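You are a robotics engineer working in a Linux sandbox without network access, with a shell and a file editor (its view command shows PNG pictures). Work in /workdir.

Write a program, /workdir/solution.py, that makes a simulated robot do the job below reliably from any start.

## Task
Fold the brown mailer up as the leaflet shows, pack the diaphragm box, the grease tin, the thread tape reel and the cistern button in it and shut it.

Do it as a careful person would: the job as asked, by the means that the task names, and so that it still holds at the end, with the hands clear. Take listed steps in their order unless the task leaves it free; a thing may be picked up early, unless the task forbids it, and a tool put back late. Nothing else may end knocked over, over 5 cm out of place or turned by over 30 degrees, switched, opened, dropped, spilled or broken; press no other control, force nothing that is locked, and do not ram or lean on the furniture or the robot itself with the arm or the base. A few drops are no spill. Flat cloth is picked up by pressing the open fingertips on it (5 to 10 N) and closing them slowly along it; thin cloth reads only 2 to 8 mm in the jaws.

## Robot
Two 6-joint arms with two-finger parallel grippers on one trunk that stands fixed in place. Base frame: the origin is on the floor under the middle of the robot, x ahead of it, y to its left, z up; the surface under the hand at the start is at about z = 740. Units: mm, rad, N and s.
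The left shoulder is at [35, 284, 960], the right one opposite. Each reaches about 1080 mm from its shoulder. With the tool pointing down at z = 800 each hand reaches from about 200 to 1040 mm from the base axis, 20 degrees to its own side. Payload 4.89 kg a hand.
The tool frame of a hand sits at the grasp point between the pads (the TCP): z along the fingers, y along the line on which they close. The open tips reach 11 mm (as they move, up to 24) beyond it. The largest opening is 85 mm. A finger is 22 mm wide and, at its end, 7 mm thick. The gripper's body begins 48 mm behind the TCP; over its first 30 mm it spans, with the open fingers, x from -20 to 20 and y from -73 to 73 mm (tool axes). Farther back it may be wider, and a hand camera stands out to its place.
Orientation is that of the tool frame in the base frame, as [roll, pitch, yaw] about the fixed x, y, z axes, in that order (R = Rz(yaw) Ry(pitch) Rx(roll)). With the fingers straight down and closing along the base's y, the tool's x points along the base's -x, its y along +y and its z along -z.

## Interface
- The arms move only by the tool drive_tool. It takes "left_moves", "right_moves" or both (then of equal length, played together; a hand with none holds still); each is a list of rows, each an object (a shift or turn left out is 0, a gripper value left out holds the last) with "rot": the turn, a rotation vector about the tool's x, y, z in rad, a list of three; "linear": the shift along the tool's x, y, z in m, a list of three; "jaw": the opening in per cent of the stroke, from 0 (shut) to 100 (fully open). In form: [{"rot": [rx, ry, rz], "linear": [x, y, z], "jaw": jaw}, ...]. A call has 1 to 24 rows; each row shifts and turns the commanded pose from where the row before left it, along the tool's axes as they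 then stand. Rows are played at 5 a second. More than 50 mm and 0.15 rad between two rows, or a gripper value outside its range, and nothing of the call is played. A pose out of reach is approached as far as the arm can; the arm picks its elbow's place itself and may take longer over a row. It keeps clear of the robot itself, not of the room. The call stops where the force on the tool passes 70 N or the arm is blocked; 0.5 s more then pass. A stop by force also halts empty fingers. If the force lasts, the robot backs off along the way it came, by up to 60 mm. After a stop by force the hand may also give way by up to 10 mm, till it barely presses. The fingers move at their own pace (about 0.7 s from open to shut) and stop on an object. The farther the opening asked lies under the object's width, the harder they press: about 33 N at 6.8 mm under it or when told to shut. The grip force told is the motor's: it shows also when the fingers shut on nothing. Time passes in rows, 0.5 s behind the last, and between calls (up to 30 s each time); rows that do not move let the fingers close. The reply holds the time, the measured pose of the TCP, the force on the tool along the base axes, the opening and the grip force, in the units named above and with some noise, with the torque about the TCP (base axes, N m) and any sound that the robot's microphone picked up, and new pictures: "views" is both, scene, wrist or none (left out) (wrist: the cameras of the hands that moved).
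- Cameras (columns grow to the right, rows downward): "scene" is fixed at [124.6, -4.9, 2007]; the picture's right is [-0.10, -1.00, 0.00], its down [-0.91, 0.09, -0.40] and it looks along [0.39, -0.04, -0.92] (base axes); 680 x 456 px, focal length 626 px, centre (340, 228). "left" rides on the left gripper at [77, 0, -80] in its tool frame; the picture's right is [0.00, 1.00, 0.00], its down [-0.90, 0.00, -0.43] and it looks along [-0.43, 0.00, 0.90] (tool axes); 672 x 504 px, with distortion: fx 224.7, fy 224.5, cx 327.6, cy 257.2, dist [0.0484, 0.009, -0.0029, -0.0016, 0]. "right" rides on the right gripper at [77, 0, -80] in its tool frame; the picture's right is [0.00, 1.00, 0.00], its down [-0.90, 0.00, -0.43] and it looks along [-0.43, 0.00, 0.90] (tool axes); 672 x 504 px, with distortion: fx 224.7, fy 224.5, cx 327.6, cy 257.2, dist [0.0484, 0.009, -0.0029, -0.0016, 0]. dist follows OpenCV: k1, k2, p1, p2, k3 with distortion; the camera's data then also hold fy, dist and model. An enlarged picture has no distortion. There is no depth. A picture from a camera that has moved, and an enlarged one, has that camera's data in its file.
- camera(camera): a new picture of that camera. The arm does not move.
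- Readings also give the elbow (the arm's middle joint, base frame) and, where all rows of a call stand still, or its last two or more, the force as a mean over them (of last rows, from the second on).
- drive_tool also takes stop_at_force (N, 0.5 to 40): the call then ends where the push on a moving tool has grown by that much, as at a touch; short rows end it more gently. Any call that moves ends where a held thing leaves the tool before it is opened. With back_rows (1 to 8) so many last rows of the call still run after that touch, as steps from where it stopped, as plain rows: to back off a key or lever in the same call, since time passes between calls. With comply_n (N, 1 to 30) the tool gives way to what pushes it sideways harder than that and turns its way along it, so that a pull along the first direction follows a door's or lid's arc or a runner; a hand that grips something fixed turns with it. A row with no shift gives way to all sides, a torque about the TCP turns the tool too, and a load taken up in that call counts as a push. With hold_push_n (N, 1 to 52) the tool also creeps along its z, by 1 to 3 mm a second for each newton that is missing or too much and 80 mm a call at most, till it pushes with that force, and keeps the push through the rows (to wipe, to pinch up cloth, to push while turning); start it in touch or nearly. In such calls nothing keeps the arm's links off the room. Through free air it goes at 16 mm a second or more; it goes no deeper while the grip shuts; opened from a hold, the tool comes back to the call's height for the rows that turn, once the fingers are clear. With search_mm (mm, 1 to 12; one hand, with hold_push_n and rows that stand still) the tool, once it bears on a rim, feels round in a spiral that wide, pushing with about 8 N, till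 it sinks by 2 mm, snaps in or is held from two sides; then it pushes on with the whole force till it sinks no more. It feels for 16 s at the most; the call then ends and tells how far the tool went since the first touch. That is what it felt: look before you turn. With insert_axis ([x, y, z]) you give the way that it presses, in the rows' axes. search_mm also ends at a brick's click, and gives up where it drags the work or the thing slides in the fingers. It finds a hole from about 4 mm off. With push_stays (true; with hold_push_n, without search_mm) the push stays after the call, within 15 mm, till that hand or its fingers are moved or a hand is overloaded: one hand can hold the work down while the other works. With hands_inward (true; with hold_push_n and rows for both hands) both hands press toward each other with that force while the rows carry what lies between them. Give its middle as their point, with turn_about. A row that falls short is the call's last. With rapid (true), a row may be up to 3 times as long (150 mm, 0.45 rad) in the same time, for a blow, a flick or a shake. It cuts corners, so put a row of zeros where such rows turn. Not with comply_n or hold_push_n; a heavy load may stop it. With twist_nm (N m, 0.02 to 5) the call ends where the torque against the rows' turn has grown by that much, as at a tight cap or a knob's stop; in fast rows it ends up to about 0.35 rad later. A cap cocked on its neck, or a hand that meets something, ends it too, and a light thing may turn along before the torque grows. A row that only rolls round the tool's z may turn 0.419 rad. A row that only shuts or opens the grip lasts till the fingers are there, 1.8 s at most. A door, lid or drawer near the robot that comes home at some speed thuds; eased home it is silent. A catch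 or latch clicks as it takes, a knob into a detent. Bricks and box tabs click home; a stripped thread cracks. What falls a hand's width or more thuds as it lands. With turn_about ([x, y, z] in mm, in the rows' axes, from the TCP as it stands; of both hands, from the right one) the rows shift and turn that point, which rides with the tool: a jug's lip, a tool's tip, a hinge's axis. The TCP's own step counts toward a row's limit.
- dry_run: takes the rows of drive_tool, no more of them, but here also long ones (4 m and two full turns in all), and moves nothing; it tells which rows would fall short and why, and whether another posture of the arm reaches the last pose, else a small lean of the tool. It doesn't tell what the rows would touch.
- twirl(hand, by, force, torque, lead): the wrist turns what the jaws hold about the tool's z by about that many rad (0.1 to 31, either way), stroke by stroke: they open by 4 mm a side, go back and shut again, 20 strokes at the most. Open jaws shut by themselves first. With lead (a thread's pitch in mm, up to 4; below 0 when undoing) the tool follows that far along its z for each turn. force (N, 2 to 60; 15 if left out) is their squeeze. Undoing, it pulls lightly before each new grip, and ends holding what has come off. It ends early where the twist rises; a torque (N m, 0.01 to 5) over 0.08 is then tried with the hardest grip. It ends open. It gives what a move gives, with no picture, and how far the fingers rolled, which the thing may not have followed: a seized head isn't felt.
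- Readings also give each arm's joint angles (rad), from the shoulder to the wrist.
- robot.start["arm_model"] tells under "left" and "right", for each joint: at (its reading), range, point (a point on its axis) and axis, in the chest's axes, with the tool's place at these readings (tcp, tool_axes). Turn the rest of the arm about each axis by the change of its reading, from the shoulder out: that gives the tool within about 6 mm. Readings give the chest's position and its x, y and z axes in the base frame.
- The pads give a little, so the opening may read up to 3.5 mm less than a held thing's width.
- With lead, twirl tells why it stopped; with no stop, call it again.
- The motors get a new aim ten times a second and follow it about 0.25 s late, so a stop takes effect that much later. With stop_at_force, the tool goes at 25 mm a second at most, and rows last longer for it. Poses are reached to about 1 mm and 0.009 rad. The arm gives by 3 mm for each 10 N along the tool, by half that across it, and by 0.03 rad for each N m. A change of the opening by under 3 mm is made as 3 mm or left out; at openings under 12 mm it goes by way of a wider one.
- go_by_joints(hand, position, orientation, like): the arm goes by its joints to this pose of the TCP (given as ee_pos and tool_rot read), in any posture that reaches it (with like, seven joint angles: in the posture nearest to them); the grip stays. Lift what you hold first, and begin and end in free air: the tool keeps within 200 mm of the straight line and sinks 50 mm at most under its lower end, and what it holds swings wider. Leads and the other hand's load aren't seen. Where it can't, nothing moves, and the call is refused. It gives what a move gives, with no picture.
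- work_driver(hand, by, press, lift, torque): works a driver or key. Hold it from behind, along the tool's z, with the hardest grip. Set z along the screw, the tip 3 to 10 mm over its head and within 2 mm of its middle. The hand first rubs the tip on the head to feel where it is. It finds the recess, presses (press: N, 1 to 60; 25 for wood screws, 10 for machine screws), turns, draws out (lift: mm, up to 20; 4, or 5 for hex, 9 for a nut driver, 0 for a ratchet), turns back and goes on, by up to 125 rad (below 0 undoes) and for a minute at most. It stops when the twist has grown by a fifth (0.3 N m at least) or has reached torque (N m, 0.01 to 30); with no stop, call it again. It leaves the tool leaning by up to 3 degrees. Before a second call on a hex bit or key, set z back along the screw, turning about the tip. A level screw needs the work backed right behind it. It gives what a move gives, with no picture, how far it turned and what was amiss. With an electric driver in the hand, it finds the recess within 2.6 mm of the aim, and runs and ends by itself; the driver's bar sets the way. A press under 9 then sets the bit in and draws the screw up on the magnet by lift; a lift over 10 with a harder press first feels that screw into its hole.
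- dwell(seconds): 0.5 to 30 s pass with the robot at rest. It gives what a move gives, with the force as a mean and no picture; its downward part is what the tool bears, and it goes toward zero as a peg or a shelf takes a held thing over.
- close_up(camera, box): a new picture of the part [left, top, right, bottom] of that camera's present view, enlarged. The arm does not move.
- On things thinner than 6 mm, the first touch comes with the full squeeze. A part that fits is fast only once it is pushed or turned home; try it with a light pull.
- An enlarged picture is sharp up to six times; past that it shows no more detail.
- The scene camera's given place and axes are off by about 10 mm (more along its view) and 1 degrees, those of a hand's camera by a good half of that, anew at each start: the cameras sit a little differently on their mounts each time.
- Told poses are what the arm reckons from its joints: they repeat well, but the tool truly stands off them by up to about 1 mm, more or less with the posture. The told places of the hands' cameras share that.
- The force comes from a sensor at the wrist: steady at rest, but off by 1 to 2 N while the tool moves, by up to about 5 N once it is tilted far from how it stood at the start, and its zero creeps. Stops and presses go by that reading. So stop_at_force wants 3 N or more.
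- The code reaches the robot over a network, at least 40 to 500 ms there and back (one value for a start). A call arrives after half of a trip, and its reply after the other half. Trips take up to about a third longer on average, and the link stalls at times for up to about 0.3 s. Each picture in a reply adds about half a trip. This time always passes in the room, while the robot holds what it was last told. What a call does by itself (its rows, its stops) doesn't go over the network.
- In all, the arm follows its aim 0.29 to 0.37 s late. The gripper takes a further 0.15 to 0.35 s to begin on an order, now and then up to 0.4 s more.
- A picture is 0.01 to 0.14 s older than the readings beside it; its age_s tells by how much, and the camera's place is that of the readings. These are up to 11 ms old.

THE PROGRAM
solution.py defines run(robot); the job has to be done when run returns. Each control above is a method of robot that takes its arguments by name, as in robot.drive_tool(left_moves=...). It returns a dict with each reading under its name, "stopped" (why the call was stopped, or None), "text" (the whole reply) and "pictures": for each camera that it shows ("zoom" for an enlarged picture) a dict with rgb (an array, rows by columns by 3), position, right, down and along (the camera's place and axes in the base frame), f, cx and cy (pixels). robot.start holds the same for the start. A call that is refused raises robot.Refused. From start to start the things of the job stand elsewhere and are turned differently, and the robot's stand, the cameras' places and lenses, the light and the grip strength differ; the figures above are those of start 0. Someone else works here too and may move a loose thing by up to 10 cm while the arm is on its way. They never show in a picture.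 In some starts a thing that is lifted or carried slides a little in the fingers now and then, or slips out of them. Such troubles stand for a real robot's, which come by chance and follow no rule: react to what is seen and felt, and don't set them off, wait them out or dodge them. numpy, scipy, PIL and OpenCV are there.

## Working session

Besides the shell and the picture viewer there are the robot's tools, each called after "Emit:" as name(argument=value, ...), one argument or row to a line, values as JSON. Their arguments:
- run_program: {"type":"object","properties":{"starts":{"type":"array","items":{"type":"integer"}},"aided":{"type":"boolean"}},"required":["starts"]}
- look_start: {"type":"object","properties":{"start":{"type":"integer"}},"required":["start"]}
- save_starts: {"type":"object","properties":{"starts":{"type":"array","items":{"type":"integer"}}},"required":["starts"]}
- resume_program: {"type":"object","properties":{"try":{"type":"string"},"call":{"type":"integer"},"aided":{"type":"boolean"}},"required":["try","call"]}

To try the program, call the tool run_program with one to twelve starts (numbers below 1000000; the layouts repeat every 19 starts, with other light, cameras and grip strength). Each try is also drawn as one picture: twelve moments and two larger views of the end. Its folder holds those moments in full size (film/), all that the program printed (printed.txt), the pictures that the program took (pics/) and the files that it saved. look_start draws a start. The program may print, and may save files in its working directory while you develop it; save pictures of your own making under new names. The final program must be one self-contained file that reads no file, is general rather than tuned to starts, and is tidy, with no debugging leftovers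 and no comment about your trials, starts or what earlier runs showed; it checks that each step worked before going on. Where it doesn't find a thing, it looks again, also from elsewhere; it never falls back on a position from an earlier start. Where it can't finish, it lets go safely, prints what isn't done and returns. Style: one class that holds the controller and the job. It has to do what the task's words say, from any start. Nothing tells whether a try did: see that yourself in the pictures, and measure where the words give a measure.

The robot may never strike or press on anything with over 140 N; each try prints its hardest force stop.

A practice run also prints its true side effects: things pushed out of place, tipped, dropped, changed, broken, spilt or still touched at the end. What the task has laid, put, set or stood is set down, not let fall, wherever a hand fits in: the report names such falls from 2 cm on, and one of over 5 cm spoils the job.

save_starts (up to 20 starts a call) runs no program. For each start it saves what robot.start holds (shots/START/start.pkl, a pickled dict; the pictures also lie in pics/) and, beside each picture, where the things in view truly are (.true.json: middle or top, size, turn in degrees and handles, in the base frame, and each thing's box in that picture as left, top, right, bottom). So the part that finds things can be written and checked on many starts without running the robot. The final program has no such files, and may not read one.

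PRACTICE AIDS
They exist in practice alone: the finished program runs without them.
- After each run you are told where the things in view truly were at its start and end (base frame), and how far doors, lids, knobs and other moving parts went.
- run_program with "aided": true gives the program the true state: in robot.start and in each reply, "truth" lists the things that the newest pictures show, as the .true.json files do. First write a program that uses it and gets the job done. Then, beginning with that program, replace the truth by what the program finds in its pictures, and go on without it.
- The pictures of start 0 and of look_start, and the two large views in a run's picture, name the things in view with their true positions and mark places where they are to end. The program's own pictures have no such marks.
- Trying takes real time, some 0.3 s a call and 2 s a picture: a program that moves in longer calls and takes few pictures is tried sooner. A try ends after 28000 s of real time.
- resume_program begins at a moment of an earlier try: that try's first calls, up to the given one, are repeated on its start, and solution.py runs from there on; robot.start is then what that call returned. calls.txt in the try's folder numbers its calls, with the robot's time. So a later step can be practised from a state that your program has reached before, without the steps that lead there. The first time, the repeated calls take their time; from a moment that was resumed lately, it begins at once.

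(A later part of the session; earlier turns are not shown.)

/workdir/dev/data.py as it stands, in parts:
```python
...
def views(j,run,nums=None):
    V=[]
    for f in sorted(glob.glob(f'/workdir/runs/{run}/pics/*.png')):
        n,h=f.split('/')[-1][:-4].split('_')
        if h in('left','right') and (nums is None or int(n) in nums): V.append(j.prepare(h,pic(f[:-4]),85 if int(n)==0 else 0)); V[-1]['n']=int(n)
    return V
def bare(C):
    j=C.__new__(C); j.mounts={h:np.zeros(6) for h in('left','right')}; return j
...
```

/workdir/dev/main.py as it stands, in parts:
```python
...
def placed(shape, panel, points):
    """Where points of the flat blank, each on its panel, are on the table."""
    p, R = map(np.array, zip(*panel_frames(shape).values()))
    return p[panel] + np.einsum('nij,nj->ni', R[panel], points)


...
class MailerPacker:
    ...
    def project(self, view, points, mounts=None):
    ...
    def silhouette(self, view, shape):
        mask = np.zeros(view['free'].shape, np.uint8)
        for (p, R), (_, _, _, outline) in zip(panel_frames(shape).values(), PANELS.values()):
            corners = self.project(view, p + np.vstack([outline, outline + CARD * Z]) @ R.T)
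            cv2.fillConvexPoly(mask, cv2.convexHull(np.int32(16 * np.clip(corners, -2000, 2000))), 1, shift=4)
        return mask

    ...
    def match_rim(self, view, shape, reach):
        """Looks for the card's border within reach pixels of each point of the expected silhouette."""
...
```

```bash
cd /workdir; grep -n -A23 "def before_front_wall" dev/main_041.py | cut -c1-170; for d in runs/039_start{0,3,8,11,16,18} runs/041_start{0,1,4,8,11}; do echo $d; grep -A3 "fold_front_wall" $d/log.txt | grep -v "fold_ears\|^--" | cut -c1-150; done; sed -n 1,140p dev/sim.py | cut -c1-220
```

```text
823:    def before_front_wall(angle, gap=0.):
824-        """The right fingertip under or before the front wall when that stands at angle."""
825-        lean = np.interp(angle, (66, 110), (24, 0))
826-        R, hinge = attitude(0, 17, -lean), vec(40, -56.5, 1.5)
827-        along, out = vec(0, -cos(angle), sin(angle)), vec(0, -sin(angle), -cos(angle))
828-        if angle < 90 - lean:
829-            face, down = vec(0, cos(lean), sin(lean)), vec(0, sin(lean), -cos(lean))
830-            return hinge + 48 * along + 1.5 * out + 14 * down - (11 + gap) * face, R
831-        return against(hinge + np.interp(angle, (100, 160), (34, 42)) * along + (1.5 + gap) * out, out, R), R
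832-
833-    def fold_front_wall(self, attempt):
834-        post = attitude(0, -19, -11)
835-        start, R = self.before_front_wall(0, 2)
836-        self.square_up(5)
837-        self.move(left=[((-90, -15, 120), post, 0), ((-32, -2, 70), post), ((-32, 11, 20), post)],
838-                  right=[((200, -40, 150), attitude(0, 18), 0), (start + (20, -25, 100), attitude(0, 18, -15))])
839-        self.press('left', (-32, 11, CARD), 40)
840-        self.go('right', (start + (0, -16, 20), R), (start + (0, -10, -10), R), (start + (0, 0, -8), R), speed=120)
841-        self.go('right', *[self.before_front_wall(a) for a in range(0, 151, 10)], speed=55)
842-        self.press('right', self.before_front_wall(155)[0], 30 + 6 * attempt)
843-        self.wait(9)
844-        self.go('right', *[self.before_front_wall(a) for a in range(150, 69, -10)], self.before_front_wall(70, 15), speed=80)
845-        self.go('right', (self.before_front_wall(70, 15)[0] + (40, 0, 90), attitude(0, 20, -10)))
846-        self.unpin('left')
runs/039_start0
178 fold_front_wall 0
183     press l 36 37N z=-9.8 clicks 0
214   observe L17 q=0.99 (-53,59.6,2.3) err 0.5,1.1,0.3 front=95 back=93 LFE=-38 LBE=-28/-27 RFE=-39 RBE=-29/-27 RWn=13/14
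runs/039_start3
200 fold_front_wall 0
206     press l 36 34N z=-10.8 clicks 0
236   observe L19 q=1.00 (-53,60.6,2.1) err -0.6,0.6,0.1 front=94 back=91 LFE=-38 LBE=-21/-21 RFE=-37 RBE=-21/-21 RWn=13/14
runs/039_start8
186 fold_front_wall 0
192     press l 36 33N z=-10.1 clicks 0
223   observe L18 q=0.99 (-55,56.4,3.0) err 0.3,0.4,-0.0 front=91 back=90 LFE=-24 LBE=-23/-23 RFE=-23 RBE=-22/-23 RWn=14/14
runs/039_start11
148 fold_front_wall 0
153     press l 36 36N z=-9.3 clicks 0
182   observe L13 q=0.98 (-59,55.2,1.4) err 0.1,-0.8,-0.6 front=93 back=89 LFE=-35 LBE=-19/-18 RFE=-34 RBE=-17/-18 RWn=15/15
runs/039_start16
211 fold_front_wall 0
216     press l 36 37N z=-9.6 clicks 0
246   observe L21 q=1.00 (-49,57.9,0.7) err -1.1,0.4,-0.3 front=94 back=91 LFE=-37 LBE=-20/-21 RFE=-36 RBE=-21/-21 RWn=12/13
runs/039_start18
153 fold_front_wall 0
159     press l 36 35N z=-10.1 clicks 0
188   observe L15 q=0.99 (-52,57.8,1.8) err -1.1,0.8,-0.2 front=94 back=89 LFE=-37 LBE=-15/-14 RFE=-36 RBE=-13/-14 RWn=13/14
runs/041_start0
164 fold_front_wall 0
170     press l 40 42N z=-11.5 clicks 0
180     press r 30 -0N z=7.1 clicks 0
190 [held] (-43,64,741) 1 0 BW=96 LBE=-43 | -2,-3,42 1,0,0
203 fold_front_wall 1
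203     shove [174  63] to [-44 131] 0
215   observe L16 q=0.90 (-43,57.3,-0.0) err 0.9,0.8,-0.0 front=32 back=96 LFE=-7 LBE=-43/-43 RFE=-8 RBE=-43/-43 RWn=14/14
221     press l 40 42N z=-10.9 clicks 0
runs/041_start1
242 fold_front_wall 0
248     press l 40 38N z=-11.6 clicks 0
257     press r 30 14N z=7.1 clicks 0
267 [held] (-37,64,741) 0 0 BW=97 FW=160 LBE=-43 LFE=-77 RFE=-77 | -2,-1,35 -1,2,16
runs/041_start4
298 fold_front_wall 0
304     press l 40 41N z=-12.0 clicks 0
314     press r 30 0N z=7.1 clicks 0
324 [held] (-21,116,742) -14 0 BW=94 | -1,-6,41 0,-0,0
339 fold_front_wall 1
339     shove [174  63] to [ -3 131] 0
356   observe L29 q=0.73 (-14,80.1,-6.6) err 2.3,0.1,-0.6 front=36 back=94 lid=7/8 LFE=-6 LBE=-45/-35 RFE=-8 RBE=-43/-42 RWn=11/15
356     shove [174  63] to [ -5 131] 0
411 fold_front_wall 2
411     shove [174  63] to [ -1 131] 0
425   observe L32 q=0.83 (-0,56.3,0.1) err 1.6,-0.7,0.1 front=36 back=88 lid=6/8 LFE=-9 LBE=-44/-35 RFE=-7 RBE=-41/-40 RWn=13/15
431     press l 40 39N z=-11.1 clicks 0
runs/041_start8
205 fold_front_wall 0
211     press l 40 36N z=-11.7 clicks 0
221     press r 30 0N z=7.1 clicks 0
230 [held] (-41,62,741) 0 0 BW=97 LBE=-44 | -2,-6,35 -1,-1,1
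244 fold_front_wall 1
250     press l 40 37N z=-12.0 clicks 0
260     press r 36 20N z=3.1 clicks 0
270 [held] (-42,67,741) 2 0 BW=94 FW=161 LBE=-44 LFE=-79 RFE=-79 | -1,1,34 -1,2,23
runs/041_start11
148 fold_front_wall 0
154     press l 40 41N z=-11.2 clicks 0
163     press r 30 13N z=8.3 clicks 0
173 [held] (-51,65,741) 3 0 BW=96 FW=160 LBE=-42 LFE=-75 RFE=-75 | -2,-0,39 1,3,14
"""Local stand-in for the robot: MuJoCo mailer with plastic creases + two floating grippers."""
import numpy as np, mujoco, math, cv2, pickle
from scipy.spatial.transform import Rotation as Rot
from scipy.spatial import ConvexHull
class Refused(Exception): pass
EAR=[(89.8,59.6),(138,59.6),(141.8,63.5),(141.8,86),(117,100.5),(89.8,102.5)]
WING=[(81.9,106.5),(88,107.8),(94,111.2),(100.8,117.8),(107.5,127),(114,138.5),(120.5,152),(120.5,193),(81.9,207)]
FL=[(77,214),(77,233.5),(75.5,242),(71.2,248.5),(64,253.8),(55.8,255.4)]
def rect(x0,x1,y0,y1): return [(x0,y0),(x1,y0),(x1,y1),(x0,y1)]
def panels():
    P={'base':(None,None,None,rect(-93.3,93.3,-56.5,56.5),0)}
    P['front wall']=('base',(0,-56.5),(-1,0),rect(-89.8,89.8,-104.4,-56.5),180)
    P['back wall']=('base',(0,56.5),(1,0),rect(-89.8,89.8,56.5,104.4),180)
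    P['lid']=('back wall',(0,104.4),(1,0),rect(-81.9,81.9,104.4,214),164)
    P['tuck flap']=('lid',(0,214),(1,0),FL+[(-x,y) for x,y in FL[::-1]],156)
    for n,s in(('right',1),('left',-1)):
        m=lambda L,t=1:[(s*x,t*y) for x,y in L]
        P[n+' front ear']=('front wall',(s*89.8,0),(0,-s),m(EAR,-1),43)
        P[n+' back ear']=('back wall',(s*89.8,0),(0,-s),m(EAR),43)
        P[n+' lid wing']=('lid',(s*81.9,0),(0,-s),m(WING),70)
        P[n+' outer wall']=('base',(s*93.3,0),(0,-s),m(rect(93.3,141.3,-58,58)),113)
        P[n+' wall top']=(n+' outer wall',(s*141.3,0),(0,-s),m(rect(141.3,148.1,-53.7,53.7)),107)
        P[n+' inner wall']=(n+' wall top',(s*148.1,0),(0,-s),m([(148.1,-53.5),(193,-51),(193,51),(148.1,53.5)]),107)
    return P
PAN=panels()
ITEMS={'diaphragm box':(56,44,19,.012),'grease tin':(45,45,19,.02),'thread tape reel':(52,52,17,.01),'cistern button':(50,50,19,.015)}
def f(*v): return ' '.join(f'{x:.6g}' for u in v for x in np.ravel(u))
def bar(a,b,wx,t,extra=''):
    a=np.array(a,float);b=np.array(b,float);d=b-a;L=np.linalg.norm(d);c=(a+b)/2
    return f'<geom class="g" type="box" pos="{f(0,c/1e3)}" size="{f(wx/2e3,t/2e3,L/2e3+.002)}" euler="{-math.atan2(d[0],d[1])} 0 0" {extra}/>'
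def xml(edge,mu_t,mu_p,mu_c):
    asset='';
    def body(n):
        nonlocal asset
        par,piv,ax,poly,L=PAN[n]; k=n.replace(' ','_')
        V=[(x/1e3,y/1e3,z/1e3) for x,y in poly for z in(-1.5,1.5)]
        if len(poly)==4 and 'inner' not in n:
            V=np.array(V);g=f'<geom name="{k}" class="c" type="box" pos="{f(V.mean(0))}" size="{f(np.ptp(V,axis=0)/2)}"/>'
        else:
            asset+=f'<mesh name="{k}" vertex="{f(V)}"/>'; g=f'<geom name="{k}" class="c" type="mesh" mesh="{k}"/>'
        j='<freejoint name="base"/>' if par is None else f'<joint name="{k}" pos="{f(piv[0]/1e3,piv[1]/1e3,0)}" axis="{f(ax,0)}" range="-1.5 3.0" limited="true" armature="2e-5" damping="{L*2e-5}" frictionloss=".001" solr
        return f'<body name="{k}">{j}{g}'+''.join(body(c) for c in PAN if PAN[c][0]==n)+'</body>'
    mail=body('base'); hands='';eq='';act=''
    for h in('left','right'):
        fing=''
        for s,e in(('a',0),('b',math.pi)):
            n=h+s
            fing+=f'''<body euler="0 0 {e}" gravcomp="1"><body pos="0 .0306 -.0835" gravcomp="1"><joint name="{n}1" axis="1 0 0" armature=".005" damping=".1" range="0 .82" limited="true" solreflimit=".005 1" solimplimit=
<body name="{n}coup" pos="0 .0315 -.0041" gravcomp="1"><joint name="{n}3" axis="1 0 0" armature=".001" range="-1.57 0" limited="true" solreflimit=".005 1" solimplimit=".95 .99 .001"/>{bar((0,0),(6.1,47.6),18,11,f'name="{
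<body pos="0 .0132 -.0775" gravcomp="1"><joint name="{n}4" axis="1 0 0" armature=".001" stiffness=".2" springref="2.62" damping=".00125" range="-.297 .82" limited="true"/>{bar((0,0),(37,44),39,10,f'name="{n}link"')}
<body name="{n}fol" pos="0 .037 .044" gravcomp="1"><joint name="{n}2" axis="1 0 0" armature=".001" range="-.873 .873" limited="true" solreflimit=".005 1" solimplimit=".95 .99 .001"/>
<geom name="{n}pad" class="g" type="box" pos="0 -.00375 .02575" size=".011 .00375 .01875" rgba=".2 .2 .25 1" conaffinity="{8 if s=='a' else 0}" contype="{2 if s=='a' else 10}"/>{bar((0,0),(18,-6.5),27,11,f'name="{n}fol"'
            eq+=f'<connect anchor="0 .018 -.0065" body1="{n}fol" body2="{n}coup" solimp=".95 .99 .001" solref=".005 1"/>'
        eq+=f'<joint joint1="{h}b1" joint2="{h}a1" solref=".004 1" solimp=".99 .999 .001"/>'
        act+=f'<position name="{h}" joint="{h}a1" kp="120" forcerange="-4.4 4.4"/>'
        hands+=f'''<body name="{h}" gravcomp="1"><freejoint name="{h}"/><inertial pos="0 0 0" mass="1.5" diaginertia=".01 .01 .01"/>
<geom name="{h}palm" class="g" type="box" pos="0 0 -.078" size=".03 .0375 .015"/><geom name="{h}body" class="g" type="cylinder" pos="0 0 -.2" size=".04 .11"/>
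<geom name="{h}cam" class="g" type="box" pos=".068 0 -.095" size=".026 .023 .014"/><geom name="{h}box" class="g" type="box" pos="-.05 0 -.133" size=".012 .017 .018"/>{fing}</body>'''
    items=''
    for n,(a,b,c,m) in ITEMS.items():
        g=f'type="box" size="{f(a/2e3,b/2e3,c/2e3)}"' if a!=b else f'type="cylinder" size="{f(a/2e3,c/2e3)}"'
        items+=f'<body name="{n}"><freejoint name="{n}"/><geom name="{n}" {g} mass="{m}" rgba=".3 .5 .9 1" friction=".4" contype="1" conaffinity="7"/></body>'
    return f'''<mujoco><compiler angle="radian"/><option timestep=".001" integrator="implicitfast" cone="elliptic" impratio="5"><flag multiccd="enable"/></option>
<default><geom solref=".004 1" solimp=".95 .99 .001"/><default class="c"><geom density="137" friction="{mu_c}" rgba=".75 .55 .3 1" contype="1" conaffinity="7"/></default>
<default class="g"><geom mass=".01" friction="{mu_p}" priority="2" rgba=".4 .4 .4 1" contype="2" conaffinity="0"/></default></default>
<asset>{asset}</asset><worldbody><geom name="table" type="box" pos="{edge/1e3+.35} 0 .72" size=".35 .8 .02" friction="{mu_t}" priority="1" rgba=".6 .62 .65 1" conaffinity="7"/>{mail}{hands}{items}</worldbody>
<equality>{eq}</equality><actuator>{act}</actuator></mujoco>'''
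def short(n):
    import re
    if '_' in n: return ''.join(w[0] for w in n.split('_')).upper()
    return re.sub('^(l|r)(?:eft|ight)(?:[ab](?=pad|fol|link|coup|drv))?',lambda m:m.group(1).upper()+'.',n)
def q_of(w): return math.atan2(37,44)-math.asin((w/2-5.7)/57.49)
def w_of(q): return 2*(57.49*math.sin(math.atan2(37,44)-q)+5.7)
class Sim:
    Refused=Refused
    def __init__(s,edge=420,pose=None,rest={},items=None,mu_t=.4,mu_p=.5,mu_c=.7,stiff=1.,setk=.55):
        s.m=mujoco.MjModel.from_xml_string(xml(edge,mu_t,mu_p,mu_c)); s.d=mujoco.MjData(s.m); s.edge=edge; s.stiff=stiff; s.setk=setk
        m,d=s.m,s.d; pose=pose or (edge+56.5,0,-90)
        s.setfree('base',(pose[0],pose[1],741.5),Rot.from_euler('z',pose[2],degrees=True))
        s.names=[n for n in PAN if n!='base']; s.J=np.array([m.joint(n.replace(' ','_')).id for n in s.names]); s.qa=m.jnt_qposadr[s.J]
        s.Lc=np.array([PAN[n][4] for n in s.names])/1e3; s.mx=np.zeros(len(s.J)); s.latched={}; s.cr=s.mx*0
        for n,a in rest.items(): i=s.names.index(n); s.mx[i]=(a+8)/.53; d.qpos[s.qa[i]]=math.radians(a)
        for i,(n,v) in enumerate(ITEMS.items()):
            p=(items or {}).get(n,(edge+100+100*(i%2),450*(1 if i<2 else -1),0)); s.setfree(n,(p[0],p[1],(p[3] if len(p)>3 else 740)+v[2]/2),Rot.from_euler('z',p[2],degrees=True))
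        s.cmd={};s.aim={};s.jaw={};s.jaim={}
        for h,y in(('left',200),('right',-200)):
            R=Rot.from_euler('xyz',[math.pi,0,math.pi]); p=np.array([550.,y,1040]); s.setfree(h,p,R); s.cmd[h]=(p,R); s.aim[h]=(p,R); s.jaw[h]=85;s.jaim[h]=85
        s.curl=0; s.hist=[]; s.frames=[]; s.rec=None; s.F={h:np.zeros(3) for h in s.cmd}; s.maxF=0; s.touch={}; s.calls=0; s.log=[]; s.sound=None
        s.crease(); mujoco.mj_forward(m,d); s.run(.3); s.start=s.reply(None,True)
    def setfree(s,n,p,R):
        a=s.m.joint(n).qposadr[0]; s.d.qpos[a:a+3]=np.array(p)/1e3; s.d.qpos[a+3:a+7]=R.as_quat(scalar_first=True)
    def getfree(s,n):
        a=s.m.joint(n).qposadr[0]; return s.d.qpos[a:a+3]*1e3,Rot.from_quat(s.d.qpos[a+3:a+7],scalar_first=True)
    def ang(s): return dict(zip(s.names,np.degrees(s.d.qpos[s.qa])))
    def crease(s,dt=.01):
        th=np.degrees(s.d.qpos[s.qa]); s.mx=np.maximum(s.mx,th); mx=np.maximum(s.mx,8); quick=np.maximum(0,.53*mx-4-4*np.minimum(1,mx/100))*(s.mx>8)
        s.cr=np.maximum(s.cr,quick); s.cr+=dt/4*np.maximum(0,.59*th-2-s.cr)*(s.mx>10); rest=s.cr.copy()
        s.mn=np.minimum(getattr(s,'mn',th*0),th); rv=np.maximum(0,-s.mn-8)*.58; rest-=rv*np.maximum(0,1-s.mx/60)
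        M=s.stiff*s.Lc*(.7+.3*np.minimum(1,(np.maximum(mx,-s.mn)-8)/12)); k=M/np.radians(np.maximum(mx-quick,-s.mn-rv)); s.m.dof_frictionloss[s.m.jnt_dofadr[s.J]]=.04*M
        for n in('left','right'):
            i=[s.names.index(n+x) for x in(' outer wall',' wall top',' inner wall')]
            if n not in s.latched and abs(th[i[0]]-90)<5 and th[i].sum()>265 and th[i[1]]>70: s.latched[n]=1; s.sound='click'
            if n in s.latched: rest[i]=90;k[i]=3
        s.m.jnt_stiffness[s.J]=k; s.m.qpos_spring[s.qa]=np.radians(rest)
    def run(s,T):
        m,d=s.m,s.d
        for _ in range(int(round(T/.01))):
            s.hist.append((dict(s.cmd),dict(s.jaw))); s.hist=s.hist[-40:]; c=s.hist[max(0,len(s.hist)-20)][0]; jw=s.hist[0][1]; st=[]
            for h in s.cmd:
                p,R=s.aim[h]; v=(c[h][0]-p)*.11; w=(R.inv()*c[h][1]).as_rotvec()*.11; s.aim[h]=(p+v,R*Rot.from_rotvec(w))
                s.jaim[h]+=np.clip(jw[h]-s.jaim[h],-1.2,1.2); d.ctrl[m.actuator(h).id]=q_of(s.jaim[h] if s.jaim[h]>.1 else -5)
                j=m.joint(h); st.append((j.qposadr[0],j.dofadr[0],p/1e3,v/10,R.as_quat(scalar_first=True),w*100,h))
            e=np.zeros(3)
            for k in range(5):
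                for a,b,p,v,q,w,h in st:
                    mujoco.mju_subQuat(e,q,d.qpos[a+3:a+7])
                    d.qfrc_applied[b:b+3]=2200*(p+v*.002*k-d.qpos[a:a+3])+105*(v-d.qvel[b:b+3]); d.qfrc_applied[b+3:b+6]=33*(e+w*.002*k)+1.*(w-d.qvel[b+3:b+6])
                mujoco.mj_step(m,d,2)
            s.crease(); mujoco.mj_rnePostConstraint(m,d)
            for h in s.cmd:
                b=m.body(h).id; s.F[h]=.7*s.F[h]+.3*d.cfrc_ext[m.body_rootid==b,3:].sum(0); s.maxF=max(s.maxF,np.linalg.norm(s.F[h]))
            s.n=getattr(s,'n',0)+1
            if s.n%5==0:
                s.curl=max(s.curl,*[-math.degrees(d.qpos[m.joint(h+x+'3').qposadr[0]]) for h in s.cmd for x in 'ab'])
                for i in range(d.ncon):
                    g=d.contact[i].geom; a,b=m.geom(g[0]).name,m.geom(g[1]).name
                    if 'pad' in a and 'pad' in b: continue
                    if m.geom_contype[g[1]]&2: a,b=b,a
                    elif not m.geom_contype[g[0]]&2: continue
                    F=np.zeros(6); mujoco.mj_contactForce(m,d,i,F); k=short(a)+'>'+short(b); s.touch[k]=max(s.touch.get(k,0),F[0])
            if s.n%20==0: s.hands_gap(); s.near()
            if s.rec and s.n%s.rec==0: s.frames.append((d.time,d.qpos.copy()))
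    def hands_gap(s):
        m,d=s.m,s.d
        if not hasattr(s,'hg'): s.hg=[[g for g in range(m.ngeom) if m.body_rootid[m.geom_bodyid[g]]==m.body(h).id] for h in s.cmd]; s.gap=(99,'')
        A,B=s.hg; D=np.linalg.norm(d.geom_xpos[A][:,None]-d.geom_xpos[B][None],axis=2)-m.geom_rbound[A][:,None]-m.geom_rbound[B][None]
        for i,k in zip(*np.nonzero(D<.03)):
            v=mujoco.mj_geomDistance(m,d,A[i],B[k],.03,None)*1e3
            if v<min(29.9,s.gap[0]): s.gap=(v,m.geom(A[i]).name+'/'+m.geom(B[k]).name)
    def near(s):
```

```bash
cd /workdir
cat dev/data.py; ls dev; ls runs/042_start21/pics | head -8; ls runs/042_start21/pics | wc -l
```

```text
import sys,glob,json,cv2,numpy as np,pickle
sys.path.insert(0,'/workdir/dev')
def pic(fn):
    d=json.load(open(fn+'.json')); d={k:(np.array(v) if isinstance(v,list) else v) for k,v in d.items()}; d['rgb']=cv2.imread(fn+'.png')[...,::-1].copy(); return d
def truth(s):
    T={}
    for c in('left','right','scene'): T.update({t['name']:t for t in json.load(open(f'/workdir/shots/{s%19}/pics/000_{c}.true.json'))['things']})
    return T
def views(j,run,nums=None):
    V=[]
    for f in sorted(glob.glob(f'/workdir/runs/{run}/pics/*.png')):
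        n,h=f.split('/')[-1][:-4].split('_')
        if h in('left','right') and (nums is None or int(n) in nums): V.append(j.prepare(h,pic(f[:-4]),85 if int(n)==0 else 0)); V[-1]['n']=int(n)
    return V
def bare(C):
    j=C.__new__(C); j.mounts={h:np.zeros(6) for h in('left','right')}; return j
def overlay(j,V,M,fn='/tmp/a.png',cols=2,zoom=1.4):
    ims=[]
    for v,m in zip(V,M):
        a=cv2.resize(np.uint8(v['rgb'][...,::-1]*(.8+.4*v['free'][...,None])*1.1).copy(),None,fx=zoom,fy=zoom,interpolation=cv2.INTER_CUBIC)
        for p,n,o,f in zip(m['pixel'],m['normal'],m['offset'],m['found']):
            q=(p-o*n+.5)*zoom-.5; cv2.circle(a,tuple(np.int32(q*16)),20,(0,0,255) if not f else (0,255,0) if abs(o)<1.2 else (255,0,255),-1,16,4)
        ims.append(a)
    while len(ims)%cols: ims.append(ims[0]*0)
    cv2.imwrite(fn,np.vstack([np.hstack(ims[i:i+cols]) for i in range(0,len(ims),cols)]))
aid.py
data.py
e1.py
e10.py
e11.py
e12.py
e13.py
e2.py
e3.py
e4.py
e5.py
e6.py
e7.py
e8.py
e9.py
edge0.py
fold.py
fold_run36.py
geom.py
ghost.py
kin.py
lib0.py
loc.py
main.py
main_038.py
main_039.py
main_041.py
mk.sh
mot.py
part2.py
reach.py
res.py
sheet.py
sim.py
t0.py
t1.py
t2.py
t3.py
tail.py
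topdown.py
v1.py
v2.py
v3.py
v4.py
vis.py
000_left.json
000_left.png
000_right.json
000_right.png
000_scene.json
000_scene.png
002_left.json
002_left.png
134
```

```bash
cd /workdir/dev; cp main.py main_042.py; cat > obs.py <<'EOF'
"""Offline access to the observes of a run: list of (record, views)."""
import glob,pickle,re,numpy as np,cv2
from data import *
import main
from main import *
def load(run,C=MailerPacker):
    recs=pickle.load(open(f'/workdir/runs/{run}/observed.pkl','rb'))
    nums=sorted({int(f.split('/')[-1][:3]) for f in glob.glob(f'/workdir/runs/{run}/pics/*_left.png')+glob.glob(f'/workdir/runs/{run}/pics/*_right.png')}-{0})
    j=bare(C); out=[]
    for r in recs: out.append(r)
    return j,out,nums
def pair(j,run,n): return views(j,run,[n])
def draw(j,V,shape,fn='/tmp/a.png',zoom=3,box=None):
    ims=[]
    for v in V:
        a=cv2.resize(np.uint8(np.clip(v['rgb'][...,::-1],0,255)),None,fx=zoom,fy=zoom,interpolation=cv2.INTER_CUBIC)
        m=j.match_rim(v,shape,3)
        P=j.project(v,placed(shape,m['panel'],m['point']))
        for p,q,f in zip(P,m['pixel'],m['found']):
            cv2.circle(a,tuple(np.int32(((p+.5)*zoom-.5)*16)),24,(0,255,0) if f else (0,0,255),-1,16,4)
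        c=np.int32(P.mean(0)*zoom); h=int(85*zoom); ims.append(cv2.getRectSubPix(a,(2*h+60,2*h),tuple(map(float,c))))
    cv2.imwrite(fn,np.hstack(ims))
EOF
python3 - <<'EOF'
from obs import *
j,R,nums=load('042_start21'); print(nums)
r=R[-3]; j.mounts=r['mounts']; V=pair(j,'042_start21',nums[-3])
print(r['true'])
for lid in (75,80,83,86,90):
    s={**r['after'],'lid':lid}
    print(lid,[round(cv2.mean(np.clip(v['card']*20-3.5,-1,1)*v['free']*j.silhouette(v,s))[0]*1e3,2) for v in V])
draw(j,V,{**r['after'],'lid':90.},zoom=4)
EOF
```

```text
[2, 5, 8, 11, 14, 29, 32, 35, 43, 46, 53, 90, 110, 131, 152, 162, 176, 182, 191, 202, 215, 221, 231, 241, 251, 254, 269, 272, 275, 290, 292, 295, 310, 312, 315, 330, 332, 336, 361, 378, 396, 413]
{'x': np.float64(-51.999999999999886), 'y': np.float64(511.0), 'yaw': -1.0, 'left top': 91.5, 'right top': 91.0, 'left back ear': 89.5, 'right back ear': 89.5, 'left wall': 89.4, 'right wall': 89.4, 'left wing': 103.2, 'right wing': 95.7, 'left lining': 87.6, 'right lining': 88.1}
75 [32.06, 32.79]
80 [33.59, 34.57]
83 [34.14, 34.99]
86 [34.15, 35.03]
90 [34.15, 35.03]
```

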